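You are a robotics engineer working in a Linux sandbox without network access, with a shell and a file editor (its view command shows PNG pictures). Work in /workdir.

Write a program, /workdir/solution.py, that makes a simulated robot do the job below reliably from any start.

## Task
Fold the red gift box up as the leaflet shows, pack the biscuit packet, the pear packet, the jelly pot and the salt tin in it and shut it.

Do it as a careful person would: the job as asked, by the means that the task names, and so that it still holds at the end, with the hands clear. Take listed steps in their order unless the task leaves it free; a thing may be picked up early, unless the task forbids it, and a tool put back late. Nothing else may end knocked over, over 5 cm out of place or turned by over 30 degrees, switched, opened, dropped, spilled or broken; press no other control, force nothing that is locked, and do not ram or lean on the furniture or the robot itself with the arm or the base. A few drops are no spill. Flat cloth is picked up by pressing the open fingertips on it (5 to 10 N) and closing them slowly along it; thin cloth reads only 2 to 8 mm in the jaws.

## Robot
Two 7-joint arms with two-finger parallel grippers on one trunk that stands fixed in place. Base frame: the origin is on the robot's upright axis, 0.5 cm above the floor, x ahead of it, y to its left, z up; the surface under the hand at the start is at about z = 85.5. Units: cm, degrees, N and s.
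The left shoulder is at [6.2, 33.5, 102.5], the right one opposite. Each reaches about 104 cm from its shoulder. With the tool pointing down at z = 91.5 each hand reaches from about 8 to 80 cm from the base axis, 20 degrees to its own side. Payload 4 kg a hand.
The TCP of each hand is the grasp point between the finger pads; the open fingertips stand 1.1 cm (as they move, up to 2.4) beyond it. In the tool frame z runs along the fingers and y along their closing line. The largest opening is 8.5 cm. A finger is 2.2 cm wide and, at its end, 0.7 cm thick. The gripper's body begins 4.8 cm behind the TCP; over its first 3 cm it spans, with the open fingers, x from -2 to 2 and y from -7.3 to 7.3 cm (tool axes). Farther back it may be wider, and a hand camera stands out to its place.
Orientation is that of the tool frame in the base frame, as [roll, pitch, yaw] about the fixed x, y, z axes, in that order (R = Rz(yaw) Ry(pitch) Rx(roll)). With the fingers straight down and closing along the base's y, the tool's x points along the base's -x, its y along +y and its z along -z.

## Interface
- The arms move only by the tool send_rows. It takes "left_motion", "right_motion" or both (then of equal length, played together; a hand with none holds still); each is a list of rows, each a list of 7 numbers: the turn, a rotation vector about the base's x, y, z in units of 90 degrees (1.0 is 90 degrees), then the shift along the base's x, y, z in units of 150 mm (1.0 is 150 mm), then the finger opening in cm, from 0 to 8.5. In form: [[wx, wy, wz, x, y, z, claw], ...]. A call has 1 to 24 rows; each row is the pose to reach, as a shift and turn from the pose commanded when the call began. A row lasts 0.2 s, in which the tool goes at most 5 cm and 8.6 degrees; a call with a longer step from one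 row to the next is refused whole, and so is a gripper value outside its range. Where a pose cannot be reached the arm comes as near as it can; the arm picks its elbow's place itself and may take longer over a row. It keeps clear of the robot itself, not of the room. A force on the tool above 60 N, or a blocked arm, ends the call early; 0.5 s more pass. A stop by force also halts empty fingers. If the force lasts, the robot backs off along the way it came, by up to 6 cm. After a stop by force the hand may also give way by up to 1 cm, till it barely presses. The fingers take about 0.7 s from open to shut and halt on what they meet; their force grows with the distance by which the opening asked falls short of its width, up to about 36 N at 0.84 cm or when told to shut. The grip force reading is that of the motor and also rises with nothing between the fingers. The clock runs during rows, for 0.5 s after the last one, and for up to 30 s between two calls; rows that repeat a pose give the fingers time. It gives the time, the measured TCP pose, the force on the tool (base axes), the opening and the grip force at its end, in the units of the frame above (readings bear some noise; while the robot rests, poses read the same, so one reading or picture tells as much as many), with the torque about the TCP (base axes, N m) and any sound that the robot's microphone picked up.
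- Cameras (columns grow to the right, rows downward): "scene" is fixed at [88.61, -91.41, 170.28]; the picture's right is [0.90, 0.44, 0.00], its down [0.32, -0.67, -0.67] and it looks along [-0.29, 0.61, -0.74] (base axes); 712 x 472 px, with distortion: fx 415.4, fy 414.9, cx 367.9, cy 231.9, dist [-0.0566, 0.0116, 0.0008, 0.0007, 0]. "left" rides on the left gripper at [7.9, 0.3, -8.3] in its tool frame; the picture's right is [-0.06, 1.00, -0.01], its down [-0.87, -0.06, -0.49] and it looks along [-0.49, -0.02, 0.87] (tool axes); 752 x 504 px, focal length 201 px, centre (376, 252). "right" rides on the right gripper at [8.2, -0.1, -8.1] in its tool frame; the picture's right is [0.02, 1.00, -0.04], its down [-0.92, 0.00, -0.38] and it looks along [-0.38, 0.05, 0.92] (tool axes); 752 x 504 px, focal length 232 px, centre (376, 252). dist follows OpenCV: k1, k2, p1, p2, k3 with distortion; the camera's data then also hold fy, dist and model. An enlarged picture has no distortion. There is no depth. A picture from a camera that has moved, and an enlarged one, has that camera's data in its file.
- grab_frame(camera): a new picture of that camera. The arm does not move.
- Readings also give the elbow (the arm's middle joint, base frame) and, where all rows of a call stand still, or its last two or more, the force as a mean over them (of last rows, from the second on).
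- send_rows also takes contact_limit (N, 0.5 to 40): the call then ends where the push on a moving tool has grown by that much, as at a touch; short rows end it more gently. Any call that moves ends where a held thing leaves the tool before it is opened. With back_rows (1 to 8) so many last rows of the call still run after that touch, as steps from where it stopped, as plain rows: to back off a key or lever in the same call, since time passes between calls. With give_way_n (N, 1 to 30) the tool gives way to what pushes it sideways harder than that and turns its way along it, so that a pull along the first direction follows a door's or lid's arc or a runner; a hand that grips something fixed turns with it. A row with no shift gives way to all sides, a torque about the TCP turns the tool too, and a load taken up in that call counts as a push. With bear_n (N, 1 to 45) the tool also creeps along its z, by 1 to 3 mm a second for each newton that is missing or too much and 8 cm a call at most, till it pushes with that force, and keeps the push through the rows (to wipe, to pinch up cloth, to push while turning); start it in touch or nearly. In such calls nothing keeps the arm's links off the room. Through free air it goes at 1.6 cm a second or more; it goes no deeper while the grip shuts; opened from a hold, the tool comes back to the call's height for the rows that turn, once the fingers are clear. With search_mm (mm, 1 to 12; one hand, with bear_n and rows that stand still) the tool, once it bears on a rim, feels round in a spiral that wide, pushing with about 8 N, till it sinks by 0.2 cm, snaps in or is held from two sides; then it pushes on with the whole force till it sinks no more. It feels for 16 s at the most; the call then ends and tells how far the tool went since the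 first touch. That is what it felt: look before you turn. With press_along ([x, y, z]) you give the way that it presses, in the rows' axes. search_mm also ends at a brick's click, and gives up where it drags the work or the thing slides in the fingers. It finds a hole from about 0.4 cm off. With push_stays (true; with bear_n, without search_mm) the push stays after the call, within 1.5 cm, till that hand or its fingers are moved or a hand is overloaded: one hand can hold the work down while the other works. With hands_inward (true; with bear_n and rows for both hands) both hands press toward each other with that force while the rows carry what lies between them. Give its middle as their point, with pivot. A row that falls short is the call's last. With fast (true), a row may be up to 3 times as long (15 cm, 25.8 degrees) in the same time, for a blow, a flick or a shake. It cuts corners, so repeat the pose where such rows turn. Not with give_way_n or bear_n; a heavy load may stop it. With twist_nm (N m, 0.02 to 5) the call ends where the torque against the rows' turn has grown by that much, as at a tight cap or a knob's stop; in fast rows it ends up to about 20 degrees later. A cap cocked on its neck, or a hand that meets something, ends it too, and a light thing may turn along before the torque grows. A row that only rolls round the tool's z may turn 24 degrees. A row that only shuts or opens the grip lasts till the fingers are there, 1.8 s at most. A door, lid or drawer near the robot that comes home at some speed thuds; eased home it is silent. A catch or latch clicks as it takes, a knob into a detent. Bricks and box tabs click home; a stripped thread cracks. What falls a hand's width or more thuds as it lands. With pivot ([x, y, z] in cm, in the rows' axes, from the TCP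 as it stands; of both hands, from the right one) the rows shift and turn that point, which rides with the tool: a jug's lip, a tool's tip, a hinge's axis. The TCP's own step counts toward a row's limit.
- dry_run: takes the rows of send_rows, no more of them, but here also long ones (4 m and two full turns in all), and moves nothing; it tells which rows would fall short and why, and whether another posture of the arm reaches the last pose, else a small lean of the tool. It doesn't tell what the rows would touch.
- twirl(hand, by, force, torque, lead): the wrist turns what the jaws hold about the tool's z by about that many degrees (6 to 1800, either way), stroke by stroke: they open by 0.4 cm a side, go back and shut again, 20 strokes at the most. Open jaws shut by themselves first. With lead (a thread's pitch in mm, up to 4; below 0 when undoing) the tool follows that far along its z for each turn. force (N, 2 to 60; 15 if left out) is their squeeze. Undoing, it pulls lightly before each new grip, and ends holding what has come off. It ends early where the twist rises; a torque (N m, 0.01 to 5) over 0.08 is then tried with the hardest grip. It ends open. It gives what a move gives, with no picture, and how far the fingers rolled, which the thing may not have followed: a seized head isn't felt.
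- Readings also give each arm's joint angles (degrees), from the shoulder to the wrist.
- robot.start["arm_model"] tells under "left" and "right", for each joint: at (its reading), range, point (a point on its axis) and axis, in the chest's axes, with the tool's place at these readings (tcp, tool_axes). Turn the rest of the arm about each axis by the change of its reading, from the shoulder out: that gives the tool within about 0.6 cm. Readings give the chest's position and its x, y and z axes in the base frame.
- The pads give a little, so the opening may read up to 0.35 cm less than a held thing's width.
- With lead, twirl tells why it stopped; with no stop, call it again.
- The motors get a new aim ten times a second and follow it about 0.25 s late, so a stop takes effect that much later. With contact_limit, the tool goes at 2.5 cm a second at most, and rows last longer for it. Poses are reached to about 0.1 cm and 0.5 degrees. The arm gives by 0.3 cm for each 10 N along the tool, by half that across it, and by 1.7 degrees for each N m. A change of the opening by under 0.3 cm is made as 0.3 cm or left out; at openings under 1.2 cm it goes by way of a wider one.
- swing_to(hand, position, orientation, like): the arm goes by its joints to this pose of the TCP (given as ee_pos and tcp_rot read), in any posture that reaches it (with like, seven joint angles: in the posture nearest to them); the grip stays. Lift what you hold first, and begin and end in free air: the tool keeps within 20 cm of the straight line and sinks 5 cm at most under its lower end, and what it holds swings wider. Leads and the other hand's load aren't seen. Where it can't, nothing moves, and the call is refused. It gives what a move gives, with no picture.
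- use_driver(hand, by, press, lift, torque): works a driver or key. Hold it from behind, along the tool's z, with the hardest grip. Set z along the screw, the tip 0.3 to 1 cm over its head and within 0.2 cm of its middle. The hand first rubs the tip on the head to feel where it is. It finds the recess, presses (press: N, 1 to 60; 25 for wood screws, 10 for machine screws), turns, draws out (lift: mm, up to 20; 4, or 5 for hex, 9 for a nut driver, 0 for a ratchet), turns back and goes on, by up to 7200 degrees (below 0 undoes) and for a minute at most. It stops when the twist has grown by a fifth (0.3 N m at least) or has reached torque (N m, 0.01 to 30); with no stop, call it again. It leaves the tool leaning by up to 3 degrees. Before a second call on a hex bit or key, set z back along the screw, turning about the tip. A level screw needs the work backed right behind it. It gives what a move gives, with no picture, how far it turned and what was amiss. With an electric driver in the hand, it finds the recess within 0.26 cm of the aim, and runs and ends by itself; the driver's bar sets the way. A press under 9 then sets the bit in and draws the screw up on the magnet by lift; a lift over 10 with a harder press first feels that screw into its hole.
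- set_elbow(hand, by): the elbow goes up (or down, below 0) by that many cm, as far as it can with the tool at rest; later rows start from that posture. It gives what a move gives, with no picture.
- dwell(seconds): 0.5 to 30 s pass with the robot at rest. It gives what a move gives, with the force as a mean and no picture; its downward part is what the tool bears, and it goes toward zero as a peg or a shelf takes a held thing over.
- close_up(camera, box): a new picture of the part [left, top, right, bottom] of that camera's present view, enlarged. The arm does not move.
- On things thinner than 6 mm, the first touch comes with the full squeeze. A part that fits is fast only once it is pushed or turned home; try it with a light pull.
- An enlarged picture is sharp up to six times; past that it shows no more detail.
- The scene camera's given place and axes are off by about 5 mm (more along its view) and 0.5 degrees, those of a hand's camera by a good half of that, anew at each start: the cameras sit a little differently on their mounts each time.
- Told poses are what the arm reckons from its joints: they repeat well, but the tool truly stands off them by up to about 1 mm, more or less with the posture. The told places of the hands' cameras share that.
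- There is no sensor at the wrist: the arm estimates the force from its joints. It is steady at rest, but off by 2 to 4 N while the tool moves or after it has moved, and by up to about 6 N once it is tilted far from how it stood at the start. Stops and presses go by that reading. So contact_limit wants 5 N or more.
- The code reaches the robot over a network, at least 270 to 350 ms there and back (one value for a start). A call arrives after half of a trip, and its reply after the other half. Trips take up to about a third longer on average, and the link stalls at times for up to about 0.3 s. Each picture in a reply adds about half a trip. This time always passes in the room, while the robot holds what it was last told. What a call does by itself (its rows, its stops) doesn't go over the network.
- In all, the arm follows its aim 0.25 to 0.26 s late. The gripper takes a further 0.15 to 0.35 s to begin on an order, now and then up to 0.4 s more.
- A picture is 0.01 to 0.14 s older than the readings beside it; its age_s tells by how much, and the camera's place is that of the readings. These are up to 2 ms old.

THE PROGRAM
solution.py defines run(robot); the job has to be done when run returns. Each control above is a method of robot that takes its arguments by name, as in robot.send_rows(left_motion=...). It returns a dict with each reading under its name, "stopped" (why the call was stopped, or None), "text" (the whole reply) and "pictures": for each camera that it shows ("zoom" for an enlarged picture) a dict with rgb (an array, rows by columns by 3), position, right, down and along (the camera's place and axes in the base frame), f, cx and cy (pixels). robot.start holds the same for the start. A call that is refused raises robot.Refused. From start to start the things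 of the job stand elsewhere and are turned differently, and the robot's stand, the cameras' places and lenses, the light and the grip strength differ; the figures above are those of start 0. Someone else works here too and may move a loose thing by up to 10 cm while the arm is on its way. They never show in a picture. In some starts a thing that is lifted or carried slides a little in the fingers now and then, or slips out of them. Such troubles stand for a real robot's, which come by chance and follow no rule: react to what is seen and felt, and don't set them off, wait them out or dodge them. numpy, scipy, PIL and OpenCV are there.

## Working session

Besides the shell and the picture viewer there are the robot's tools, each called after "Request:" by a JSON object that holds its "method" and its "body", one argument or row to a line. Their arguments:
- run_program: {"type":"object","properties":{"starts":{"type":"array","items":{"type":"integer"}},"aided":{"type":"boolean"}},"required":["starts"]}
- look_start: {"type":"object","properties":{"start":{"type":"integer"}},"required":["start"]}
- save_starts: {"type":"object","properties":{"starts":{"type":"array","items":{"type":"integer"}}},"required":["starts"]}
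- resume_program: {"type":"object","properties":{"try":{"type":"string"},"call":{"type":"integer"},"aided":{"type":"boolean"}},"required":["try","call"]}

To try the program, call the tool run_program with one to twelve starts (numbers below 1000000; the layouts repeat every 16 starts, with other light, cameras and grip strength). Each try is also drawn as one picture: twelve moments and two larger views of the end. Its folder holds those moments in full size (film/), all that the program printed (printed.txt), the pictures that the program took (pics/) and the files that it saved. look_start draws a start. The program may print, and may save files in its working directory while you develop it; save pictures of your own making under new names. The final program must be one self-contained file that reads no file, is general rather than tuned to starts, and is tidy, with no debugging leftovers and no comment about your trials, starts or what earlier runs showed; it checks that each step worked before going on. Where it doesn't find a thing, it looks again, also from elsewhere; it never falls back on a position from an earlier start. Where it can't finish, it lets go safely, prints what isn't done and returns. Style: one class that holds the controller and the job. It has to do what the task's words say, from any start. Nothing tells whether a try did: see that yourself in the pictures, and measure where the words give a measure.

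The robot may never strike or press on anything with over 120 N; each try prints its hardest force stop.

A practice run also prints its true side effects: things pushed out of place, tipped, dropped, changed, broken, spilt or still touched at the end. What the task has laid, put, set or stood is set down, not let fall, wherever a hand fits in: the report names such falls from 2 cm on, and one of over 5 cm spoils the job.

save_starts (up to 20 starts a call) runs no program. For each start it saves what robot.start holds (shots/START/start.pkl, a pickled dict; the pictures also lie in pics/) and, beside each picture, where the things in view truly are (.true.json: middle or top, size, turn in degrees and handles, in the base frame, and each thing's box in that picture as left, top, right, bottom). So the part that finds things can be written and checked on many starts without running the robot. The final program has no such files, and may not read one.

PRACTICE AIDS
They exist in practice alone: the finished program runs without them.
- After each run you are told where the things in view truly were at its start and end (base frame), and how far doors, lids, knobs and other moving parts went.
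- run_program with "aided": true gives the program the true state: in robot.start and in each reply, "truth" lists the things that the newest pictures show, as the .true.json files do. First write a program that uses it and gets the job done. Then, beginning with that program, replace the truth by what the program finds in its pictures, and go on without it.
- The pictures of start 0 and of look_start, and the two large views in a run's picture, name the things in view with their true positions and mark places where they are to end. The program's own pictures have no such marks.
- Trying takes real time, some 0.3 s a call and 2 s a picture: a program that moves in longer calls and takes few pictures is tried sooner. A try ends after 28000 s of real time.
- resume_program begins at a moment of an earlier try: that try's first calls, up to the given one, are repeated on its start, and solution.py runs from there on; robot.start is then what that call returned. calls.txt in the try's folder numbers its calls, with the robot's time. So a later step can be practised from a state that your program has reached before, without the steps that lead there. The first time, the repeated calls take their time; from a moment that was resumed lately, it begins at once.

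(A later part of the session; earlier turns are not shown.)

```bash
cd /workdir && cat src/3_vision.py src/6_shut.py src/9_tail.py; cat build sm res lg
```

```text
    # Seeing the box

    @staticmethod
    def view(name, picture):
        rgb = cv2.GaussianBlur(np.asarray(picture["rgb"], np.float32), (0, 0), 0.8)
        return {"name": name, "rgb": rgb, "red": redness(rgb), "f": picture["f"],
                "centre": np.array([picture["cx"], picture["cy"]]) - 0.5,
                "position": np.array(picture["position"], float),
                "axes": np.column_stack([picture[key] for key in ("right", "down", "along")])}

    def snap(self, name):
        return self.view(name, self.robot.grab_frame(camera=name)["pictures"][name])

    def camera(self, view, mount=None):
        """The view's camera, corrected by how it truly sits: turn, shift and focal length in %."""
        mount = self.mount[view["name"]] if mount is None else mount
        return (view["position"] + view["axes"] @ mount[3:6],
                view["axes"] @ cv2.Rodrigues(np.radians(mount[:3]))[0],
                view["f"] * (1 + mount[6] / 100), view["centre"])

    def assemble(self, box, folds):
        """For each panel, the turn and shift that take it from the cut pattern to the base frame."""
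        placed = {None: (rotation(UP, box[2]), self.point([0, 0, CARD / 2], box))}
        for name, (parent, hinge, way, _) in PANELS.items():
            turn, shift = placed[parent]
            hinge = np.array([*hinge, 0.0])
            fold = rotation([way[1], -way[0], 0], folds[name])
            placed[name] = turn @ fold, shift + turn @ (hinge - fold @ hinge)
        del placed[None]
        return placed

    @staticmethod
    def silhouette(camera, placed, shape):
        mask = np.zeros(shape, np.uint8)
        for name, (turn, shift) in placed.items():
            pixels = project(camera, np.array(PANELS[name][3]) @ turn[:, :2].T + shift)
            cv2.fillPoly(mask, [np.int32(np.round(pixels * 16))], 1, shift=4)
        return mask

    def overlap(self, views, box, folds):
        """Red pixels less plainly other ones that the box would cover; a dark gripper may hide it."""
        placed, total = self.assemble(box, folds), 0.0
        for view in views:
            if "vote" not in view:
                view["vote"] = np.where(view["red"] > 0.25, 1.0, -1.0 * (view["rgb"][..., 0] > 85))
            total += view["vote"][self.silhouette(self.camera(view), placed, view["red"].shape) > 0].sum()
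        return total

    def rim_points(self, camera, placed):
        """Points along every panel's edge, on the face that the camera sees, and the edges' ways."""
        points, ways = [], []
        for name, (turn, shift) in placed.items():
            face = turn[:, 2] * np.sign(turn[:, 2] @ (camera[0] - shift)) * CARD / 2
            points.append(self.edges[name][0] @ turn.T + shift + face)
            ways.append(self.edges[name][1] @ turn.T)
        return np.vstack(points), np.vstack(ways)

    def match_edges(self, view, reach):
        """Find the card's outline within `reach` cm of where it is expected.

        Gives the rim points' indices, the pixels found and the outward normals, scaled to cm.
        """
        camera, placed = self.camera(view), self.assemble(self.box, self.folds)
        mask = self.silhouette(camera, placed, view["red"].shape).astype(np.float32)
        points, ways = self.rim_points(camera, placed)
        pixels = project(camera, points)
        scale = np.maximum((points - camera[0]) @ camera[1][:, 2], 0.5) / camera[2]
        normals = unit(project(camera, points + 0.05 * ways) - pixels + 1e-9)[:, ::-1] * [1, -1]
        ahead, behind = (np.max([sample(mask, pixels + s * d * normals) for d in (3, 6)], axis=0) for s in (1, -1))
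        normals[ahead > behind] *= -1
        index = np.flatnonzero((np.minimum(ahead, behind) < 0.1) & (scale * camera[2] > 5))
        pixels, normals, scale = pixels[index], normals[index], scale[index]
        offsets = np.linspace(-reach, reach, 61) / scale[:, None]

        def profile(image, extra):
            return sample(image, pixels[:, None] + (offsets + extra)[..., None] * normals[:, None])

        contrast = view["rgb"] @ np.float32([1, -1.6, 0])
        slope = profile(contrast, -0.7) - profile(contrast, 0.7)
        plausible = ((profile(view["red"], -2) > 0.28) & (profile(view["red"], 2) < 0.22)
                     & (profile(view["rgb"][..., 0], 3) > 0.8 * profile(view["rgb"][..., 0], -3)))
        slope = np.where(plausible, slope, 0)
        best = slope.argmax(axis=1)
        good = (slope.max(axis=1) > 5) & (best > 0) & (best < 60)
        found = pixels + offsets[np.arange(len(best)), best, None] * normals
        return index[good], found[good], (normals * scale[:, None])[good]

    def fit(self, views, loose, cameras=()):
        """Fit the box's place, the `loose` folds (name -> spread) and the cameras' mounts to the outline.

        Gives for each view the number of outline points that agree with the result.
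        """
        expected = np.r_[self.box, [self.folds[name] for name in loose], np.zeros(7 * len(cameras))]
        spread = np.r_[0.6, 0.6, 2.5, list(loose.values()), [0.3, 0.3, 0.3, 0.25, 0.25, 0.35, 0.4] * len(cameras)]

        def errors(change):
            state = expected + change * spread
            self.box = state[:3]
            self.folds.update(zip(loose, state[3:]))
            self.mount.update(zip(cameras, state[3 + len(loose):].reshape(-1, 7)))
            placed, parts = self.assemble(self.box, self.folds), []
            for view, (index, found, normals) in zip(views, matches):
                camera = self.camera(view)
                pixels = project(camera, self.rim_points(camera, placed)[0][index])
                parts.append(((pixels - found) * normals).sum(axis=1))
            return np.concatenate(parts)

        change, identity = np.zeros(len(spread)), np.eye(len(spread))
        for reach in (1.2, 0.8, 0.5, 0.3, 0.3):
            matches = [self.match_edges(view, reach) for view in views]
            base, start = errors(change), change
            slopes = np.column_stack([(errors(change + 1e-3 * step) - base) / 1e-3 for step in identity])
            for _ in range(6):
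                weighted = slopes.T / EDGE_NOISE ** 2 / (1 + (4 * (base + slopes @ (change - start)) / reach) ** 2)
                change = np.linalg.solve(weighted @ slopes + identity, weighted @ (slopes @ start - base))
            agreeing = np.abs(errors(change)) < 0.1
        return [part.sum() for part in np.split(agreeing, np.cumsum([len(match[0]) for match in matches])[:-1])]

    def search(self, views, stride):
        """Climb to the place where the box covers the most red."""
        box = self.box
        best = self.overlap(views, box, self.folds)
        while stride > 0.4:
            trials = [box + s * stride * step for step in np.diag([1.0, 1.0, 4.0]) for s in (1, -1)]
            scores = [self.overlap(views, trial, self.folds) for trial in trials]
            if max(scores) > best:
                box, best = trials[np.argmax(scores)], max(scores)
            else:
                stride /= 2
        return box

    def look(self, hands, *doubtful):
        """Measure anew where the box stands, and how far the `doubtful` panels are folded."""
        self.require(any(self.locate([self.snap(name) for name in cameras], doubtful)
                         for cameras in (hands.split(), SIDE, self.mount)), "the box isn't to be seen")

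    def locate(self, views, doubtful):
        """Fit from what is expected. A fit from elsewhere wins by covering more red and matching more outline."""
        expected, elsewhere = dict(self.folds), self.search(views, 4.0)
        loose = {name: 8.0 if name in doubtful else 2.0 for name in PANELS if name not in self.locked}

        def attempt(best, box, folds):
            self.box, self.folds = box, dict(folds)
            agreeing, red = sum(self.fit(views, loose)), self.overlap(views, self.box, self.folds)
            if best:
                gain = (red - best.red) / max(best.red, 1000)
                if gain < 0.005 or agreeing + min(250 * gain, 20) < best.agreeing + 5:
                    return best
            return Fit(agreeing, red, self.box, {**expected, **{name: self.folds[name] for name in doubtful}})

        best = None
        for box in self.box, elsewhere:
            best = attempt(best, box, expected)
            for name in doubtful:
                trials = [{**best.folds, name: angle} for angle in expected[name] + np.arange(-120, 61, 6)]
                best = attempt(best, best.box, max(
                    trials, key=lambda folds: self.overlap(views, best.box, folds) - 3 * abs(folds[name] - expected[name])))
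        self.box, self.folds = best.box, best.folds
        return best.agreeing > 25

    def spot_blank(self, views):
        """Slide the cut pattern over a map of the table's red; gives the best place and its share of red."""
        xs, ys = np.arange(0.0, 110.0), np.arange(-80.0, 80.0)
        grid = np.stack([*np.meshgrid(xs, ys), np.full((len(ys), len(xs)), self.table)], axis=-1)
        seen = np.array([sample(view["red"], project(self.camera(view), grid)) for view in views])
        red = np.float32((seen > 0.25).sum(axis=0) / np.maximum(np.isfinite(seen).sum(axis=0), 1))
        best = (0.0, None)
        for yaw in range(-180, 180, 3):
            pattern = np.zeros((69, 69), np.float32)
            for *_, outline in PANELS.values():
                corners = np.array(outline) @ rotation(UP, yaw)[:2, :2].T + 34
                cv2.fillPoly(pattern, [np.int32(np.round(corners * 16))], 1, shift=4)
            kernel = (2 * pattern - cv2.dilate(pattern, np.ones((7, 7)))) / pattern.sum()
            _, share, _, (i, j) = cv2.minMaxLoc(cv2.filter2D(red, -1, kernel, borderType=cv2.BORDER_CONSTANT))
            if share > best[0]:
                best = (share, np.array([xs[i], ys[j], float(yaw)]))
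        return best[1], best[0]

    def feel_table(self):
        self.travel("right", self.at([0, 0, 3.5], tool(0)))
        self.require(not self.move("right", self.at([0, 0, -3], tool(0)), step=0.3, contact_limit=6),
                     "the table isn't felt")
        self.press("right", 8)
        self.table = fingertip(self.measured("right"))[2] - CARD
        self.let_go("right", 0)

    def measure_blank(self):
        """Fit the blank and both hand cameras to views from several sides; False if they disagree."""
        views = []
        for place, axes in (([-7, -2, 19], tool(0, 12, 180)), ([3, -6, 17], tool(80))):
            self.travel("right", self.at(place, axes))
            views.append(self.snap("right"))
        self.box = self.search(views[-1:], 4.0)
        self.fit(views[-1:], {})
        self.feel_table()
        views.append(self.snap("right"))
        self.park("right")
        for place, axes in (([-4, 12, 17], tool(20, 30, 140)), ([4.5, 5.5, 12], tool(75, 35, 90)),
                            ([3, 8, 12], tool(-20, 30, 100))):
            self.travel("left", relaxed("left", self.at(place, axes)))
            views.append(self.snap("left"))
        return min(self.fit(views, {}, tuple(SIDE))) > 40

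    def survey(self):
        """Find the blank, the table's height and, roughly, the things."""
        views = {name: self.view(name, picture) for name, picture in self.robot.start["pictures"].items()}
        for hand, s in SIDE.items():
            self.unwind(hand, (np.array([40.0, 5 + 18 * s, 115]), tool(-25 * s), 0.0))
        for _ in range(3):
            self.box, share = self.spot_blank(views.values())
            if share > 0.35 and self.measure_blank():
                self.blank = self.box.copy()
                for name, labels in self.read_labels(views["left"], self.table + 4).items():
                    self.glimpses += [label.top for label in labels if abs(label.length / KINDS[name].length - 1) < 0.25][:1]
                return
            for hand, s in SIDE.items():
                self.travel(hand, (np.array([45.0, 18 * s, 115]), tool(-25 * s), 0.0))
            views = {name: self.snap(name) for name in views}
        self.require(False, "the flat box isn't to be seen")

    @staticmethod
    def require(condition, trouble):
        if not condition:
            raise RuntimeError(trouble)

    # Shutting the lid

    def lid_place(self, lid, radius=LID, tuck=0.0, tuck_radius=0.0, off=0.1):
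        """A place on the outer face of the lid or its flap; the lid's angle counts from upright."""
        return LID_HINGE + rotation(-V, lid) @ [0, 0, radius] + rotation(-V, lid + tuck) @ [off, 0, tuck_radius]

    def lower_lid(self):
        """Push the lid over from behind, so that it comes to rest half shut."""
        def at(place):
            return relaxed("right", self.at(place, tool(0, 20, -120), corner=(-PAD, 0)))

        self.travel("right", at([-2, -10, 24]), at([14, 0, 24]))
        self.move("right", at([14, 0, 14.5]))
        self.move("right", *[at(self.lid_place(a, 10)) for a in range(-22, 84, 15)], step=0.5, contact_limit=10)
        self.wait()
        self.move("right", *[at(self.lid_place(a, 10)) for a in (65, 50, 35, 20)], at([6, 0, 19]), step=1.0)
        self.folds["lid"] = 51.0

    def lid_tool(self):
        """The left tool's axes for work on the lid, in the box frame."""
        return self.axes.T @ relaxed("left", self.at([-3, 0, 16], tool(0, 20, 120)))[1]

    def tuck_in(self, deeper):
        """One right finger backs the box while a left one curls the flap in behind the front wall."""
        def at(lid, tuck, radius=3.0, off=0.1 - deeper):
            return self.at(self.lid_place(lid, LID, tuck, radius, off), self.lid_tool(), corner=(PAD, 0))

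        stops = [self.at([u, 0, z], tool(0, 20, -90)) for u, z in ((8.7, 14), (8.7, 3), (7.5, 3))]
        self.travel("right", stops[0])
        self.move("right", *stops, step=1.5)
        self.travel("left", at(50, 62, off=5))
        self.move("left", *[at(*angles) for angles in ((50, 62), (54, 70), (58, 80), (59, 95), (60, 109), (66, 109),
                                                       (71, 109), (72, 100), (72, 90))], step=0.5)
        self.move("left", at(72, 90, 3, 1.5), at(72, 90, -6, 1.5), step=1.5)
        self.move("right", *stops[1::-1], step=2.0)
        self.folds.update(lid=76.0, tuck=95.0)

    def press_lid(self):
        def at(lid):
            return self.at(self.lid_place(lid, 11), self.lid_tool(), corner=(-PAD, 0))

        self.travel("left", at(50))
        self.move("left", *[at(a) for a in (70, 78, 84, 88, 90, 92)], step=0.5, contact_limit=14)
        home = self.measured("left")[0][2] < at(88)[0][2]
        self.wait()
        self.move("left", at(50), step=1.5)
        if home:
            self.folds.update(lid=92.0, tuck=88.0)
        return home

    def lid_angle(self):
        self.park("right")
        self.park("left")
        self.look("left right", "lid")
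        return self.folds["lid"]

    def shut(self):
        self.lid_angle()
        for deeper in (0, 0.3, 0.6, 0.3):
            if self.folds["lid"] < 40:
                self.lower_lid()
                if self.lid_angle() < 40:
                    continue
            self.tuck_in(deeper)
            if self.lid_angle() > 64 and self.press_lid() and self.lid_angle() > 83:
                self.look("left right", "left wing", "right wing")
                return self.require(min(self.folds["left wing"], self.folds["right wing"]) > 45, "a wing of the lid sticks out")
        self.require(False, "the lid doesn't stay shut")

    # The job

    def give_up(self):
        """Set down what is held and take both hands off."""
        with contextlib.suppress(self.robot.Refused):
            if self.held:
                self.set_down(shifted(self.aim["left"], (self.table - fingertip(self.aim["left"])[2]) * UP))
            for hand in SIDE:
                self.let_go(hand, max(2.5, self.aim[hand][2]))

    def run(self):
        steps = {"find the box": self.survey, "fold its walls": self.fold_walls, "crease its lid": self.crease_lid,
                 "make room for packing": self.make_room,
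                 **{f"pack the {name}": functools.partial(self.pack, name) for name in KINDS},
                 "shut the box": self.shut}
        try:
            for what, step in steps.items():
                step()
                self.done.append(what)
        except (RuntimeError, self.robot.Refused) as trouble:
            self.give_up()
            print(f"Stopped: {trouble}. Not done: {', '.join(what for what in steps if what not in self.done)}.")
        else:
            print("The box is folded, packed and shut.")


def run(robot):
    GiftBoxJob(robot).run()
#!/bin/bash
cd /workdir; cat src/*.py > dev/main.py; if [ "$1" = final ]; then cp dev/main.py solution.py; else cat dev/main.py dev/dbg.py "$@" > solution.py; fi; python3 -m py_compile solution.py
#!/usr/bin/env python3
# summary of anomalies: ./sm RUNPREFIX
import sys,glob,re,collections
for d in sorted(glob.glob(f'/workdir/runs/{sys.argv[1]}*')):
    L=open(d+'/log.txt').read().split('\n'); n=0; out=[]; cnt=collections.Counter()
    for l in L:
        w=l.split(' ')
        if w[0].isdigit():
            n=int(w[0]); k=w[1] if len(w)>1 else ''
            cnt[k]+=1
            if '!STOP' in l and 'feel_table' not in k and 'set_down' not in k: out.append(f"{n}:{k}:STOP"+('(left)' if 'held thing' in l else ''))
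            m=re.search(r'F\[(-?\d+),(-?\d+),(-?\d+)\]',l)
            if m and not re.search('press$|ease|pry|seat|feel',k) and (f:=sum(int(x)**2 for x in m.groups())**.5)>17: out.append(f'{n}:{k}:F{f:.0f}')
            if 'thud' in l or 'crack' in l: out.append(f'{n}:{k}:sound')
            if 'out of reach' in l: out.append(f'{n}:{k}:reach')
            if re.search(r' (bisc|pear|jell|salt)\[',l) and not re.search('put|set_down|spread|lid|tuck_in|squeeze',k) and not(out and out[-1].endswith('item')): out.append(f'{n}:{k}:item')
        elif w[0]=='LOOK':
            m=re.match(r'LOOK \[(.*?)\] moved \[(.*?)\] (.*)',l)
            if m:
                e=eval(m.group(1))
                if max(abs(e[0]),abs(e[1]),abs(e[2])/5)>0.35: out.append(f'{n}:lookerr{list(e)}')
                for a,b,c in eval(m.group(3)):
                    if c is not None and abs(b-c)>12: out.append(f'{n}:{a}{b}/{c:.0f}')
        elif re.match(r'GLANCE (None|[1-9]|0.[5-9])',l) or l.startswith(('STANDS False','RuntimeError')) or 'Error' in l[:20] or 'Refused' in l[:30]: out.append(f'{n}:{l[:70]}')
    rep={k:cnt[k] for k,e in (('raise_front',2),('raise_right_back_ear/crease',2),('raise_side/press',4),('tuck_in/travel',3),('press_lid/wait',1),('lower_lid/wait',1),('set_down/grip',4),('fold_wing/wait',2),('fold_tuck/wait',1),('hold_wall/grip',2),('seat_tabs/grip',2)) if cnt[k]>e}
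    print(d[14:],f'L{int(d.split("start")[1])%16} n={n}',rep or '',' '.join(out[:22]).replace(', ',','))
#!/usr/bin/env python3
# usage: ./res RUNDIR N 'code using j'   -> builds solution.py that resumes with the state recorded at call N
import sys,pickle,base64,subprocess
sys.path.insert(0,'/workdir/dev')
import ov
recs=ov.load(sys.argv[1]); n=int(sys.argv[2])
r=[r for r in recs if r['n']==n]
if not r: sys.exit(str([(r['n'],r['kind']) for r in recs if abs(r['n']-n)<25]))
r=r[-1]; st=dict(r.get('after',r['state'])); st['things']={k:tuple(v) for k,v in st['things'].items()}
body='\n'.join('        '+l for l in sys.argv[3].split('\n'))
open('/workdir/dev/_res.py','w').write(f'''
def run(robot):
    import base64
    j=Dbg(robot); j.robot.n={n}
    for k,v in pickle.loads(base64.b64decode({base64.b64encode(pickle.dumps(st))!r})).items(): setattr(j,k,v)
    j.things={{k:Thing(*v) for k,v in j.things.items()}}
    def fn():
{body}
    j.go(fn)
''')
subprocess.run(['/workdir/build','dev/_res.py'])
#!/bin/bash
# ./lg RUNDIRPREFIX from to
awk -v a=$2 -v b=$3 '{ if ($1 ~ /^[0-9]+$/) n=$1; if (n>=a && n<=b) print }' /workdir/runs/$1*/log.txt | sed -e "s/ J\[[^]]*\]/${J:+&}/; s/_run_module_as_main.//" | grep -Ev '^[0-9]+ [a-z_/]*( box[^ ]*)?$' | cut -c1-${W:-170}
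```

```bash
cd /workdir && cat src/5_pack.py; ls runs | tail -20; ls dev
```

```text
    # Seeing the things

    def read_labels(self, view, height):
        """For each thing, what may be its label if that lies at this height, the likeliest first.

        A label is outlined by its brightness or, where a shadow crosses it, by its hue.
        """
        camera, shades, found = self.camera(view), np.log(view["rgb"] + 8), {}
        bright = patches(camera, view["rgb"].min(axis=2), range(24, 245, 8), height)
        for name, kind in KINDS.items():
            untinted = patches(camera, -shades @ np.float32(kind.tint), np.arange(-1.2, 0.4, 0.06), height)
            found[name] = [Thing(patch.middle, patch.yaw, patch.along * (5.55 if kind.slim == 1 else 4.31))
                           for candidates, least in ((bright, 0.06), (untinted, 0.4))
                           for patch in candidates if is_label(kind, patch, camera, shades, least)]
        return found

    def triangulate(self, kind, eyes, labels):
        """The thing, if the two labels seen from the two eyes are one of the right size and height."""
        rays = [label.top - eye for label, eye in zip(labels, eyes)]
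        scales = np.linalg.lstsq(np.c_[rays[0], -rays[1]], eyes[1] - eyes[0], rcond=None)[0]
        tops, lengths = eyes + scales[:, None] * rays, scales * [label.length for label in labels]
        if (np.linalg.norm(tops[0] - tops[1]) < 0.4 and 1.8 < tops[0, 2] - self.table < 9
                and abs(lengths.mean() / kind.length - 1) < 0.12 and np.ptp(lengths) < 0.07 * kind.length):
            return Thing(tops.mean(axis=0), labels[0].yaw, lengths.mean())

    def match_body(self, name, views):
        """How a thing that shows no label may lie, by the outline of its colour, the best match first.

        From one view alone, it is taken to keep its height and its side up.
        """
        kind, known, level = KINDS[name], self.things[name], self.table + 2
        cameras, ways = [self.camera(view) for view in views], np.array([heading(a) for a in range(0, 360, 15)])
        blobs = [[blob for blob in patches(camera, view["rgb"] @ np.float32(kind.tint), range(-15, 120, 5), level, 70)
                  if is_body(kind, blob, camera, np.log(view["rgb"] + 8))] for camera, view in zip(cameras, views)]

        def placed(state):
            return Thing(np.r_[state[1:], known.top[2]][:3], state[0], known.length, roll)

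        def misfit(state):
            outlines = [on_plane(camera, project(camera, body(kind, placed(state))), level) for camera in cameras]
            return np.concatenate([(outline @ ways.T).max(axis=0) - (blob.outline @ ways.T).max(axis=0)
                                   for outline, blob in zip(outlines, group)])

        matches = []
        for *group, roll in itertools.product(*blobs, (90, 180) if len(views) > 1 else [known.roll]):
            if np.linalg.norm(group[0].middle - group[-1].middle) < 2.5:
                result = least_squares(misfit, np.r_[group[0].yaw, group[0].middle][:2 + len(views)], max_nfev=10)
                thing, error = placed(result.x), np.sqrt(np.mean(result.fun ** 2))
                if error < 0.25 and -0.8 < thing.top[2] - section(kind, thing)[1] - self.table < 4.5:
                    matches.append((error, thing))
        return [thing for _, thing in sorted(matches, key=lambda match: match[0])]

    def sight_things(self, spot, turn):
        """Look down on a spot from two places, and note the things near it that both pictures agree on."""
        views, fixed = [], {}
        near_box = np.linalg.norm(spot[:2] - self.box[:2]) < 26
        yaw = azimuth(spot - SHOULDER["left"]) + turn
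        for s in (-1, 1):
            place = np.r_[spot[:2], self.table + (27 if near_box else 19)] - 7 * heading(yaw) + 5 * s * heading(yaw + 90)
            self.hop("left", relaxed("left", (place, tool(yaw, 8, yaw + 180), 0.0)))
            views.append(self.snap("left"))
        eyes, labels = [self.camera(view)[0] for view in views], [self.read_labels(view, self.table + 4) for view in views]
        for name, kind in KINDS.items():
            seen = [self.triangulate(kind, eyes, pair) for pair in itertools.product(labels[0][name], labels[1][name])]
            for thing in seen + (self.match_body(name, views) if name in self.fallen else []):
                if thing and np.linalg.norm((thing.top - spot)[:2]) < 20:
                    fixed.setdefault(name, thing)
        self.things.update(fixed)
        return fixed

    def find_thing(self, name):
        """Look where the thing was last seen, round the box, by the other things and all over, till it is right below."""
        spots = sorted(self.glimpses, key=lambda spot: np.linalg.norm(spot - np.median(self.glimpses, axis=0)))
        by_box = [self.point([-2, v, 0]) for v in (16, 0)]
        if name in self.things:
            spots = [self.things[name].top, *by_box, self.things[name].top, self.things[name].top] + spots
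        spots += by_box + [np.array([x, y, 0.0]) for y in (10, 30, 50) for x in (42, 60)]
        for spot, turn in zip(spots, itertools.cycle((0, 0, 0, 35, -35))):
            if name in self.sight_things(spot, turn):
                top = self.things[name].top
                if np.linalg.norm((top - spot)[:2]) < 7 or any(name in self.sight_things(top, way) for way in (0, 35)):
                    return
        self.require(False, f"the {name} isn't to be seen")

    def obstacles(self, but):
        """Points on the edges of the box and of the other things."""
        points = [self.edges[name][0] @ turn.T + shift for name, (turn, shift) in self.assemble(self.box, self.folds).items()]
        return np.vstack(points + [body(KINDS[name], thing) for name, thing in self.things.items() if name != but])

    # Packing

    def best_grasp(self, name):
        """The open pose round the thing that leaves the most room to its neighbours."""
        kind, thing, others, choices = KINDS[name], self.things[name], self.obstacles(name), []
        width, height = section(kind, thing)
        turns = range(0, 360, 10 if width == thing.length else 180)
        offsets = [0] if kind.slim == 1 else np.arange(-2, 1.6, 0.5)
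        for turn, offset, spare in itertools.product(turns, offsets, (2.0, 1.2, 0.7)):
            yaw = thing.yaw + turn
            axes = tool(yaw, kind.lean, yaw + 180)
            tip = thing.top + (offset + 0.7 * sin(kind.lean)) * heading(yaw) + (0.7 + PAD * sin(kind.lean) - height) * UP
            pose = tip - tip_length(width) * axes[:, 2], axes, width + spare
            merit = 5 * min(clearance(pose, others), spare / 2) - strain("left", pose)
            choices.append((merit - 0.5 * abs(offset) - abs(wrapped(yaw - self.box[2])) / 120, pose))
        return max(choices, key=lambda choice: choice[0])[1]

    def squeeze(self, name):
        """Hold the thing gently, in one step: jaws that are sent barely under its width don't hold steady."""
        self.grip("left", section(KINDS[name], self.things[name])[0] - KINDS[name].bite)
        return self.holding()

    def holding(self):
        return self.reply["left_gripper_force"] > 3

    def glance(self, name):
        """Look at the thing from where the hand is and note its place. Gives how far it has gone, or None if unseen."""
        known, view = self.things[name], self.snap("left")
        sightings = self.match_body(name, [view]) if known.roll else self.read_labels(view, known.top[2])[name]
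        for reach, seen in itertools.product((2, 15), sightings):
            if np.linalg.norm(seen.top - known.top) < reach and abs(seen.length / known.length - 1) < 0.1:
                self.things[name] = seen._replace(length=known.length)
                swing = 0 if KINDS[name].slim == 1 else known.length / 2 * abs(sin(seen.yaw - known.yaw))
                return max(np.linalg.norm(seen.top - known.top), swing)

    def unmoved(self, name, tolerance):
        return (self.glance(name) or 0) < tolerance

    def hover(self, pose, height=7.0):
        """Higher up and, over the box, far enough to the front to pass the tuck flap."""
        u, v, _ = self.local(fingertip(pose))
        return shifted(pose, self.axes @ [(abs(v) < 10) * np.clip(0.6 - u, -4, 0), 0, height])

    def pick(self, name, wary):
        """Take the thing, checking on the way down that it is still there. If `wary`, it has to show from close by."""
        self.hop("left", self.hover(self.best_grasp(name)))
        gone = self.glance(name)
        if wary if gone is None else gone > 1:
            return False
        pose = self.best_grasp(name)
        self.travel("left", self.hover(pose), shifted(pose, 3.5 * UP))
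        if (self.unmoved(name, 0.5) and self.move("left", pose, step=0.4, contact_limit=6)
                and self.unmoved(name, 0.6) and self.squeeze(name)):
            self.held = name
            return True
        self.grip("left", pose[2])
        self.move("left", shifted(pose, 3.5 * UP), self.hover(pose))
        if name in self.fallen and clearance(pose, self.obstacles(name)) < 0.8:
            self.drag_clear(name)
        return False

    def drag_clear(self, name):
        """With a fingertip on its top, draw a thing away from what leaves the hand no room beside it."""
        top, others = self.things[name].top, self.obstacles(name)
        away = heading(azimuth(min(top - others, key=np.linalg.norm)))
        pose = max((self.at(self.local(top), tool(yaw, 20, yaw + 180), corner=(-PAD, 0)) for yaw in (0, 40, -40, 80, -80)),
                   key=lambda pose: min(1.5, clearance(pose, others)) - strain("left", pose))
        self.travel("left", self.hover(pose), shifted(pose, UP))
        if not self.move("left", shifted(pose, -UP), step=0.2, contact_limit=5):
            self.move("left", shifted(self.aim["left"], 3.5 * away), step=0.3, bear_n=5, press_along=[0, 0, -1])
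            self.resync("left")
        self.move("left", self.hover(self.aim["left"]))

    def carry(self, *poses):
        """Move the held thing; False if it has slipped out."""
        for pose in poses:
            for _ in range(3):
                arrived = self.move("left", opened(pose, self.aim["left"][2]), step=1.8)
                if not self.holding():
                    self.fallen.add(self.held)
                    self.held = None
                    return False
                if arrived:
                    break
            self.require(arrived, f"the way of the {self.held} is blocked")
        return True

    def set_down(self, pose):
        """Lower the held thing to the pose, or till it touches, and open just clear of it."""
        self.move("left", opened(pose, self.aim["left"][2]), step=0.3, contact_limit=6)
        self.held = None
        self.grip("left", self.gap("left") + 0.6)

    def put(self, name):
        """Carry the thing into the box and set it down; False if it slips out or is then seen elsewhere."""
        kind, thing, grasp = KINDS[name], self.things[name], self.aim["left"]
        if kind.side:
            u, v = 0.4, kind.side * (6.2 - kind.slim * thing.length / 2)
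        else:
            u, v = self.lane_end - thing.length / 2, self.lane()[0]
        level = turned(grasp, thing.top, UP, self.box[2] - azimuth(grasp[1][:, 0]))
        height = CARD + section(kind, thing)[1]

        def at(*place):
            return opened(shifted(level, self.point(place) + height * UP - thing.top), self.aim["left"][2])

        entry, outside = min(u, 0.4), np.clip(self.local(thing.top)[1], v, 19)
        if not self.carry(self.hover(grasp, at(0, 0, 8)[0][2] - grasp[0][2]), at(-3, outside, 8), at(-2.5, v, 8)):
            return False
        self.look("right")
        if not self.carry(at(entry, v, 7.5), at(u, v, 3)):
            return False
        self.set_down(at(u, v, 0))
        self.move("left", at(u, v, 3), at(entry, v, 8), step=1.5)
        place = self.point([u, v, height])
        self.things[name] = thing._replace(top=place, yaw=self.box[2])
        if self.glance(name) is None:
            self.move("left", at(-2.5, v, 12))
            self.glance(name)
        return np.linalg.norm(self.things[name].top - place) < 1.5

    def lane(self):
        """The middle (v) and width of the room between the packets once they lie at the sides."""
        left, right = (kind.side * (8.2 - kind.slim * self.things[name].length) for name, kind in KINDS.items() if kind.side)
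        return (left + right) / 2, left - right

    def spread_packets(self):
        """Open the fingers between the packets to shove them to the sides, where the hand doesn't fit."""
        v, width = self.lane()

        def at(u, v, z, gap=0.0):
            return self.at([u, v, z], tool(0, 15, 180), gap)

        self.travel("left", at(0.6, v, 9))
        self.look("right")
        self.move("left", at(0.6, v, 4))
        if self.move("left", at(0.6, v, 1.1), step=0.4, contact_limit=6):
            self.move("left", *[at(0.6, v, 1.1, gap) for gap in np.linspace(0, width - 2 * FINGER, 8) for _ in range(2)])
            self.grip("left", 3)
        self.move("left", at(0.6, v, 9, 3))

    def make_room(self):
        """Slide the box away from the things, to where both hands reach it for packing and shutting."""
        def needs(box):
            return [("left", self.at([u, v, z], tool(0, lean, 180), box=box))
                    for u, v, lean in ((0.4, 4, 20), (0.4, -4.3, 20), (-2.2, 0, 10)) for z in (1, 9)] + [
                    ("right", self.at([14, 0, 24], tool(0, 20, -120), box=box)),
                    ("right", self.at([8.5, 0, 12], tool(0, 20, -90), box=box))]

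        def crowding(box):
            spans = [np.linalg.norm((thing.top - self.point([u, 10, 0], box))[:2])
                     for thing in self.things.values() for u in (-6, 2, 10)]
            return max(0, 16 - min(spans)) ** 2 + 0.3 * self.toward_leaflet(box) ** 0.5

        for name in KINDS:
            if name not in self.things:
                self.find_thing(name)
        self.slide("right", needs, crowding)
        self.let_go("right")
        self.park("right")
        self.look("right")

    def pack(self, name):
        for attempt in range(8):
            self.find_thing(name)
            if self.pick(name, wary=attempt < 2) and self.put(name):
                break
            self.move("left", shifted(self.aim["left"], 6 * UP))
        else:
            self.require(False, f"the {name} doesn't come to lie in the box")
        if KINDS[name].side < 0:
            self.spread_packets()
        elif not KINDS[name].side:
            self.lane_end = self.local(self.things[name].top)[0] - self.things[name].length / 2 - 0.35
        self.travel("left", *[self.at([-3, v, 10], tool(0, 15, 180), 3) for v in (self.local(self.aim["left"][0])[1], 19)])

060_start89
060_start91
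060_start92
061_start74
062_start74
063_start100
063_start105
063_start109
063_start110
063_start111
063_start74
063_start83
063_start91
063_start92
063_start96
063_start97
063_start98
064_start74
065_start105
066_start98
_res.py
chk.py
col.py
crops.py
dbg.py
e1.py
e10.py
e11.py
e2.py
e3.py
e4.py
e5.py
e6.py
e7.py
e8.py
e9.py
ed.py
fit0.py
g1.py
g10.py
g11.py
g12.py
g13.py
g2.py
g3.py
g4.py
g5.py
g6.py
g7.py
g8.py
g9.py
lib.py
main.py
mock.py
ov.py
ov2.py
ov3.py
ph.py
pin.py
riv.pkl
show.py
sing.py
st.py
sweep.py
t_lab.py
t_lab0.py
t_lab2.py
t_lab3.py
t_loc.py
t_loc2.py
t_riv.py
t_spot.py
t_x.py
trc.py
vis.py
x1.py
```

```bash
cd /workdir && ./build && cat dev/dbg.py && tail -5 solution.py
```

```text
# ---- practice harness ----
import pickle, sys, traceback
SH={'front wall':'front','back wall':'back','lid':'lid','tuck flap':'tuck'}
for _s in ('left','right'):
    SH.update({f'{_s} front ear':f'{_s} front ear',f'{_s} back ear':f'{_s} back ear',f'{_s} outer wall':f'{_s} wall',f'{_s} wall top':f'{_s} rim',f'{_s} inner wall':f'{_s} lining',f'{_s} lid wing':f'{_s} wing'})
AB={'front':'FW','back':'BW','lid':'LID','tuck':'TF'}
for _s in ('left','right'):
    AB.update({f'{_s} {k}':_s[0].upper()+v for k,v in (('front ear','FE'),('back ear','BE'),('wall','O'),('rim','T'),('lining','I'),('wing','W'))})
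class Spy:
    def __init__(s,robot,job): s.r=robot; s.j=job; s.start=robot.start; s.Refused=robot.Refused; s.n=0
    def __getattr__(s,k):
        def f(**kw):
            if s.n>720: raise KeyError('too many calls')
            r=getattr(s.r,k)(**kw); s.n+=1; s.j.spy(k,kw,r); return r
        return f
class Dbg(GiftBoxJob):
    TRUTH=False; SCENE=True
    def __init__(s,robot):
        s.lf=open('log.txt','w',buffering=1); s.tf={}; s.tb=None; s.ti={}; s.recs=[]; s.shown={}; s.raw=[]
        super().__init__(Spy(robot,s)); s.absorb(robot.start)
    def log(s,*a): print(*a,file=s.lf)
    def absorb(s,r):
        s.fresh={SH.get(t['name'][13:],t['name']) for t in r.get('truth',[])}
        for t in r.get('truth',[]):
            if t['name']=='red gift box': s.tb=np.array([*t['centre'][:2],wrapped(t['yaw']+90),t['centre'][2],t['tilt']])
            elif t['name'][13:] in SH: s.tf[SH[t['name'][13:]]]=t['now']
            elif t['name'] in ('biscuit packet','pear packet','jelly pot','salt tin'): s.ti[t['name']]=t
    def spy(s,k,kw,r):
        s.absorb(r)
        st=[f.name for f in traceback.extract_stack() if f.name not in ('f','spy','run','<module>','<lambda>','<listcomp>','move','fold_until','snap','go','fold_walls','fold_side','crease_lid','_run_code','_run_module_as_main','fn','<genexpr>','pack','shut')][-2:]
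        o=f"{s.robot.n} {'/'.join(st)}"
        for h in SIDE:
            if (f'{h}_motion' in kw or kw.get('hand')==h) and s.box is not None:
                old,s.reply=s.reply,r
                o+=f" {h[0]}{s.local(fingertip(s.measured(h))).round(1).tolist()} F{s.force(h).round().astype(int).tolist()} g{s.gap(h)}"+(f"/{r[h+'_gripper_force']}" if s.gap(h)>1 and r[h+'_gripper_force']>1 else '')+f" D{stretch(h,s.measured(h)):.0f} J{np.round(r[h+'_joint angles']).astype(int).tolist()}"
                s.reply=old
        if 'pry' in st and 'right_motion' in kw: o+=f" pin{r['left_contact_force'][2]:.0f}"
        for n,a in s.tf.items():
            if abs(a-s.shown.get(n,0))>1.5: o+=f' {AB[n]}={a:.0f}'; s.shown[n]=a
        if s.tb is not None and s.box is not None:
            d=np.r_[s.local(np.r_[s.tb[:2],0])[:2],s.tb[2]-s.box[2]]
            if max(abs(d)/[0.2,0.2,1.2])>1 or s.tb[4]>1: o+=f' box{d.round(1).tolist()}t{s.tb[4]:.0f}'
        for n,t in s.ti.items():
            c=np.r_[t['centre'],t['tilt']/10,t['yaw']/15]
            if n in s.shown and s.box is not None and np.abs(c-s.shown[n]).max()>0.15: o+=f" {n[:4]}{s.local(c[:3]).round(1).tolist()}y{wrapped(2*(t['yaw']-s.box[2]))/2:.0f}t{t['tilt']}"; s.shown[n]=c
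            s.shown.setdefault(n,c)
        if r.get('stopped'): o+=f" !STOP {r['stopped'][:70]}"
        for l in r['text'].split('\n'):
            if k in('send_rows','dwell') and not l.startswith(('left_','right_','clock','chest')) and 'joints allow' not in l and 'stopped' not in l: o+=' !'+(l if len(l)<130 else l[:25]+'..'+l[-100:])
        s.log(o.replace(', ',','))
        if r.get('pictures') and k=='grab_frame':
            p=dict(r['pictures'][kw['camera']]); p['rgb']=cv2.imencode('.png',np.asarray(p['rgb'],np.uint8))[1]; s.raw.append((kw['camera'],p))
    def state(s): return pickle.loads(pickle.dumps({'things':{k:tuple(v) for k,v in s.things.items()},**{k:getattr(s,k) for k in ('aim','unloaded','clicks','mount','table','box','blank','folds','done','held','locked','glimpses','lane_end','fallen')}}))
    def rec(s,kind,state,**kw):
        s.recs.append(dict(kind=kind,n=s.robot.n,state=state,raw=s.raw,tb=s.tb,tf=dict(s.tf),fresh=set(s.fresh),ti=dict(s.ti),**kw)); s.raw=[]
    def err(s):
        return None if s.tb is None else np.r_[s.local(np.r_[s.tb[:2],0])[:2],s.tb[2]-s.box[2]].round(2).tolist()
    def survey(s):
        super().survey(); s.rec('survey',s.state())
        s.log('SURVEY',s.box.round(1),s.err(),'dz',None if s.tb is None else round(s.table-s.tb[3]+0.1,2),{k:v.round(2).tolist() for k,v in s.mount.items() if k!='scene'})
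    def locate(s,views,doubtful):
        st=s.state(); ok=super().locate(views,doubtful); s.rec('locate',st,doubtful=doubtful,after=s.state())
        fresh=s.fresh
        if s.SCENE and s.tb is not None: s.robot.grab_frame(camera='scene'); s.raw=[]; s.fresh|=fresh
        s.log('LOOK',s.err(),'moved',(s.box-st['box']).round(1).tolist(),[(AB[n],round(s.folds[n]),s.tf.get(n) if n in s.fresh else None) for n in doubtful])
        if s.TRUTH and s.tb is not None:
            if max(abs(np.array(s.err()))/[0.2,0.2,1.2])>1: s.box=s.tb[:3].copy()
            s.folds.update({n:s.tf[n] for n in doubtful if n in s.tf})
        if not ok: s.log('LookError')
        return ok
    def terr(s,n,t):
        q=s.ti.get(n)
        return f"{n[:4]}{s.local(t.top).round(1).tolist()}" if not q else f"{n[:4]}{(t.top-np.r_[q['centre'][:2],q['foot_top_z'][1]]).round(2).tolist()}L{t.length-q['size'][0]:.2f}"+(f"y{wrapped(2*(t.yaw-q['yaw']))/2:.0f}" if KINDS[n].slim<1 else '')+(f"R{t.roll}/{q['tilt']}" if t.roll or q['tilt']>5 else '')
    def sight_things(s,*a):
        r=super().sight_things(*a); s.rec('sight',s.state()); s.log('SIGHT',*[s.terr(n,s.things[n]) for n in r]); return r
    def glance(s,n):
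        r=super().glance(n); s.rec('unmoved',s.state(),name=n); s.log('GLANCE',r and round(r,1),s.terr(n,s.things[n])); return r
    def back_stands(s):
        st=s.state(); r=super().back_stands(); s.rec('back',st); s.log('STANDS',r,s.tf.get('back')); return r
    def fit(s,views,loose,cameras=()):
        r=super().fit(views,loose,cameras)
        if cameras: s.log('FIT',[int(x) for x in r])
        return r
    def give_up(s):
        s.log(traceback.format_exc()); s.rec('fail',s.state()); super().give_up()
    def go(s,fn):
        try: fn()
        except Exception as e: s.log(traceback.format_exc()); print('FAILED',repr(e))
        s.rec('end',s.state()); pickle.dump(s.recs,open('recs.pkl','wb'))
def run(robot):
    j=Dbg(robot); j.go(j.run)
        try: fn()
        except Exception as e: s.log(traceback.format_exc()); print('FAILED',repr(e))
        s.rec('end',s.state()); pickle.dump(s.recs,open('recs.pkl','wb'))
def run(robot):
    j=Dbg(robot); j.go(j.run)
```

Request:
{"method": "run_program", "body": {
  "starts": [97,105,109,113,114,115,117,118,119,120,122,127],
  "aided": true
}}

```text
start 97: the program ran to its end; ended at 598 s after 237 calls; force stops 0; side effects: none; picture: runs/067_start97/film.png
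truly, at the start (base frame, cm): red gift box middle [44.8, -17.8, 85.6], turned -115.0 degrees; biscuit packet middle [51.8, 12.4, 88.1], turned -133.0 degrees; red gift box inside top [45.2, -18.0, 85.7], turned -115.0 degrees; pear packet middle [52.6, 23.0, 88.0], turned 176.0 degrees; jelly pot middle [42.5, 24.2, 88.3], turned 106.0 degrees; salt tin middle [41.9, 13.4, 88.1], turned 12.0 degrees; red gift box front wall middle [36.7, -13.9, 85.6], turned to 0.0 degrees (shut 90.0, open 0.0); red gift box back wall middle [53.0, -21.7, 85.6], turned to -0.0 degrees (shut 90.0, open 0.0); red gift box left outer wall middle [50.4, -6.1, 85.6], turned to 0.0 degrees (shut 90.0, open 0.0); red gift box left front ear middle [42.2, -2.7, 85.6], turned to -0.0 degrees (shut 90.0, open 0.0); red gift box right outer wall middle [39.2, -29.5, 85.6], turned to 0.0 degrees (shut 90.0, open 0.0); red gift box left wall top middle [51.7, -3.2, 85.6], turned to 0.0 degrees (shut 90.0, open 0.0); red gift box right front ear middle [31.4, -25.3, 85.6], turned to -0.0 degrees (shut 90.0, open 0.0); red gift box left back ear middle [58.2, -10.3, 85.6], turned to 0.0 degrees (shut 90.0, open 0.0); red gift box right wall top middle [37.9, -32.4, 85.6], turned to 0.0 degrees (shut 90.0, open 0.0); red gift box right back ear middle [47.4, -32.9, 85.6], turned to 0.0 degrees (shut 90.0, open 0.0)
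truly, at the end (base frame, cm): red gift box middle [48.0, -14.8, 88.8], turned -117.0 degrees; biscuit packet middle [51.8, 12.4, 88.1], turned -133.0 degrees; red gift box inside top [48.4, -15.0, 88.7], turned -117.0 degrees; pear packet middle [52.6, 23.0, 88.0], turned 176.0 degrees; jelly pot middle [42.5, 24.2, 88.3], turned 106.0 degrees; salt tin middle [41.9, 13.4, 88.1], turned 12.0 degrees; red gift box right front ear middle [42.2, -23.0, 93.1], turned to 88.1 degrees (shut 90.0, open 0.0); red gift box right outer wall middle [42.3, -26.4, 89.0], turned to 4.4 degrees (shut 90.0, open 0.0); red gift box right wall top middle [41.0, -29.3, 89.2], turned to 0.4 degrees (shut 90.0, open 0.0); red gift box right back ear middle [50.2, -27.0, 88.7], turned to 89.8 degrees (shut 90.0, open 0.0); red gift box front wall middle [44.7, -13.1, 94.5], turned to 88.5 degrees (shut 90.0, open 0.0); red gift box right inner wall middle [39.7, -32.1, 89.5], turned to 0.3 degrees (shut 90.0, open 0.0); red gift box left inner wall middle [56.1, -6.4, 94.4], turned to 37.2 degrees (shut 90.0, open 0.0); red gift box left front ear middle [51.2, -5.3, 93.1], turned to 88.4 degrees (shut 90.0, open 0.0); red gift box left wall top middle [56.4, -3.8, 92.9], turned to 59.0 degrees (shut 90.0, open 0.0); red gift box back wall middle [55.2, -18.4, 86.0], turned to 40.8 degrees (shut 90.0, open 0.0)
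truly, parts that move: red gift box front wall turns from 90 (shut) to 0 (open) degrees: 0 at the start, 0 to 150 on the way, 88.5 at the end; red gift box back wall turns from 90 (shut) to 0 (open) degrees: -0 at the start, -0 to 91.8 on the way, 40.8 at the end; red gift box left outer wall turns from 90 (shut) to 0 (open) degrees: 0 at the start, -0.1 to 90.4 on the way, 88.8 at the end; red gift box left front ear turns from 90 (shut) to 0 (open) degrees: -0 at the start, -27.7 to 149.6 on the way, 88.4 at the end; red gift box right outer wall turns from 90 (shut) to 0 (open) degrees: 0 at the start, 0 to 15.9 on the way, 4.4 at the end; red gift box left wall top turns from 90 (shut) to 0 (open) degrees: 0 at the start, 0 to 103.8 on the way, 59 at the end; red gift box right front ear turns from 90 (shut) to 0 (open) degrees: -0 at the start, -27.7 to 150.6 on the way, 88.1 at the end; red gift box left back ear turns from 90 (shut) to 0 (open) degrees: 0 at the start, 0 to 151 on the way, 89.5 at the end
Stopped: the left side doesn't roll over. Not done: fold its walls, crease its lid, make room for packing, pack the biscuit packet, pack the pear packet, pack the jelly pot, pack the salt tin, shut the box.

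start 105: the program ran to its end; ended at 944 s after 418 calls; force stops 0; side effects: none; picture: runs/067_start105/film.png
truly, at the start (base frame, cm): red gift box middle [52.1, -17.2, 85.9], turned -95.0 degrees; biscuit packet middle [54.0, 11.8, 88.3], turned -38.0 degrees; red gift box inside top [52.5, -17.2, 86.0], turned -95.0 degrees; pear packet middle [62.6, 14.0, 88.2], turned -149.0 degrees; jelly pot middle [60.0, 21.8, 88.7], turned 1.0 degrees; salt tin middle [51.2, 24.5, 88.2], turned -26.0 degrees; red gift box front wall middle [43.1, -16.5, 85.9], turned to 0.0 degrees (shut 90.0, open 0.0); red gift box left front ear middle [44.3, -4.0, 85.9], turned to 0.0 degrees (shut 90.0, open 0.0); serving board middle [57.7, 17.6, 86.4], turned -177.0 degrees; raclette cheese slice middle [54.4, 38.9, 86.6]; red gift box left outer wall middle [53.1, -4.2, 85.9], turned to 0.0 degrees (shut 90.0, open 0.0); red gift box right front ear middle [42.3, -29.0, 85.9], turned to 0.0 degrees (shut 90.0, open 0.0); red gift box left wall top middle [53.4, -1.1, 85.9], turned to 0.0 degrees (shut 90.0, open 0.0); red gift box left inner wall middle [53.6, 2.0, 85.9], turned to 0.0 degrees (shut 90.0, open 0.0); cheese plate middle [58.2, 38.6, 86.2], turned 86.0 degrees; raclette cheese slice middle [62.0, 38.3, 86.6]
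truly, at the end (base frame, cm): serving board middle [57.7, 17.6, 86.4], turned -177.0 degrees; red gift box left wall top middle [54.0, -3.3, 91.7], turned to 92.2 degrees (shut 90.0, open 0.0); red gift box left outer wall middle [54.0, -3.1, 88.8], turned to 89.6 degrees (shut 90.0, open 0.0); red gift box left lid wing middle [53.8, -4.0, 89.3], turned to 91.5 degrees (shut 90.0, open 0.0); red gift box right wall top middle [51.8, -22.9, 91.7], turned to 91.9 degrees (shut 90.0, open 0.0); red gift box left inner wall middle [53.9, -3.5, 88.8], turned to 87.6 degrees (shut 90.0, open 0.0); red gift box right lid wing middle [51.8, -22.2, 89.3], turned to 92.9 degrees (shut 90.0, open 0.0); red gift box right outer wall middle [51.7, -23.1, 88.8], turned to 89.6 degrees (shut 90.0, open 0.0); red gift box right inner wall middle [51.8, -22.7, 88.8], turned to 88.4 degrees (shut 90.0, open 0.0); red gift box lid middle [52.9, -13.1, 91.5], turned to 91.5 degrees (shut 90.0, open 0.0); red gift box front wall middle [46.8, -12.4, 88.8], turned to 89.4 degrees (shut 90.0, open 0.0); red gift box tuck flap middle [47.0, -12.4, 88.7], turned to 88.0 degrees (shut 90.0, open 0.0); juice glass middle [75.0, 17.5, 90.4], turned 31.0 degrees; red gift box back wall middle [58.9, -13.8, 88.8], turned to 90.5 degrees (shut 90.0, open 0.0); raclette cheese slice middle [54.4, 38.9, 86.6]; cheese plate middle [58.2, 38.6, 86.2], turned 86.0 degrees
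truly, parts that move: red gift box front wall turns from 90 (shut) to 0 (open) degrees: 0 at the start, -2 to 152.4 on the way, 89.4 at the end; red gift box left front ear turns from 90 (shut) to 0 (open) degrees: 0 at the start, -38.5 to 150.3 on the way, 89.5 at the end; red gift box left outer wall turns from 90 (shut) to 0 (open) degrees: 0 at the start, 0 to 90.4 on the way, 89.6 at the end; red gift box right front ear turns from 90 (shut) to 0 (open) degrees: 0 at the start, -38.5 to 150 on the way, 89.5 at the end; red gift box left wall top turns from 90 (shut) to 0 (open) degrees: 0 at the start, 0 to 103.7 on the way, 92.2 at the end; red gift box left inner wall turns from 90 (shut) to 0 (open) degrees: 0 at the start, 0 to 105 on the way, 87.6 at the end; red gift box right outer wall turns from 90 (shut) to 0 (open) degrees: 0 at the start, 0 to 90.4 on the way, 89.6 at the end; red gift box back wall turns from 90 (shut) to 0 (open) degrees: -0 at the start, -0 to 91.8 on the way, 90.5 at the end
The box is folded, packed and shut.

start 109: the program ran to its end; ended at 924 s after 417 calls; force stops 0; side effects: none; picture: runs/067_start109/film.png
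truly, at the start (base frame, cm): red gift box middle [52.7, -26.4, 85.4], turned -99.0 degrees; biscuit packet middle [61.4, 11.3, 87.8], turned -118.0 degrees; red gift box inside top [53.1, -26.5, 85.5], turned -99.0 degrees; pear packet middle [63.5, 2.0, 87.7], turned 163.0 degrees; jelly pot middle [54.2, 9.9, 88.2], turned -23.0 degrees; salt tin middle [55.0, 4.0, 87.9], turned -147.0 degrees; red gift box front wall middle [43.8, -25.0, 85.4], turned to 0.0 degrees (shut 90.0, open 0.0); red gift box left front ear middle [45.9, -12.7, 85.4], turned to -0.0 degrees (shut 90.0, open 0.0); serving board middle [59.4, 7.4, 85.9], turned -88.0 degrees; red gift box left outer wall middle [54.7, -13.6, 85.4], turned to 0.0 degrees (shut 90.0, open 0.0); red gift box right front ear middle [42.0, -37.5, 85.4], turned to -0.0 degrees (shut 90.0, open 0.0); raclette cheese slice middle [50.9, 34.6, 86.1]; red gift box left wall top middle [55.2, -10.5, 85.4], turned to 0.0 degrees (shut 90.0, open 0.0); cheese plate middle [54.7, 34.4, 85.7], turned 88.0 degrees; red gift box left inner wall middle [55.6, -7.4, 85.4], turned to 0.0 degrees (shut 90.0, open 0.0); red gift box right outer wall middle [50.7, -39.3, 85.4], turned to 0.0 degrees (shut 90.0, open 0.0)
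truly, at the end (base frame, cm): serving board middle [59.4, 7.4, 85.9], turned -88.0 degrees; red gift box left wall top middle [54.5, -13.4, 91.2], turned to 90.5 degrees (shut 90.0, open 0.0); red gift box left outer wall middle [54.6, -13.2, 88.3], turned to 89.6 degrees (shut 90.0, open 0.0); red gift box left inner wall middle [54.4, -13.6, 88.4], turned to 89.5 degrees (shut 90.0, open 0.0); red gift box left lid wing middle [54.0, -14.1, 88.8], turned to 96.4 degrees (shut 90.0, open 0.0); red gift box right wall top middle [45.1, -30.8, 91.2], turned to 89.6 degrees (shut 90.0, open 0.0); red gift box right lid wing middle [45.4, -30.1, 88.8], turned to 93.0 degrees (shut 90.0, open 0.0); red gift box right outer wall middle [45.0, -31.0, 88.3], turned to 89.6 degrees (shut 90.0, open 0.0); red gift box right inner wall middle [45.2, -30.6, 88.4], turned to 90.7 degrees (shut 90.0, open 0.0); juice glass middle [77.3, -1.9, 89.6], turned 60.0 degrees; red gift box lid middle [49.9, -22.1, 91.0], turned to 91.5 degrees (shut 90.0, open 0.0); red gift box front wall middle [44.4, -19.2, 88.3], turned to 89.5 degrees (shut 90.0, open 0.0); red gift box tuck flap middle [44.6, -19.3, 88.2], turned to 88.1 degrees (shut 90.0, open 0.0); juice glass middle [77.3, 12.9, 89.6], turned 82.0 degrees; red gift box back wall middle [55.2, -25.0, 88.3], turned to 90.5 degrees (shut 90.0, open 0.0); raclette cheese slice middle [58.5, 34.3, 86.1]
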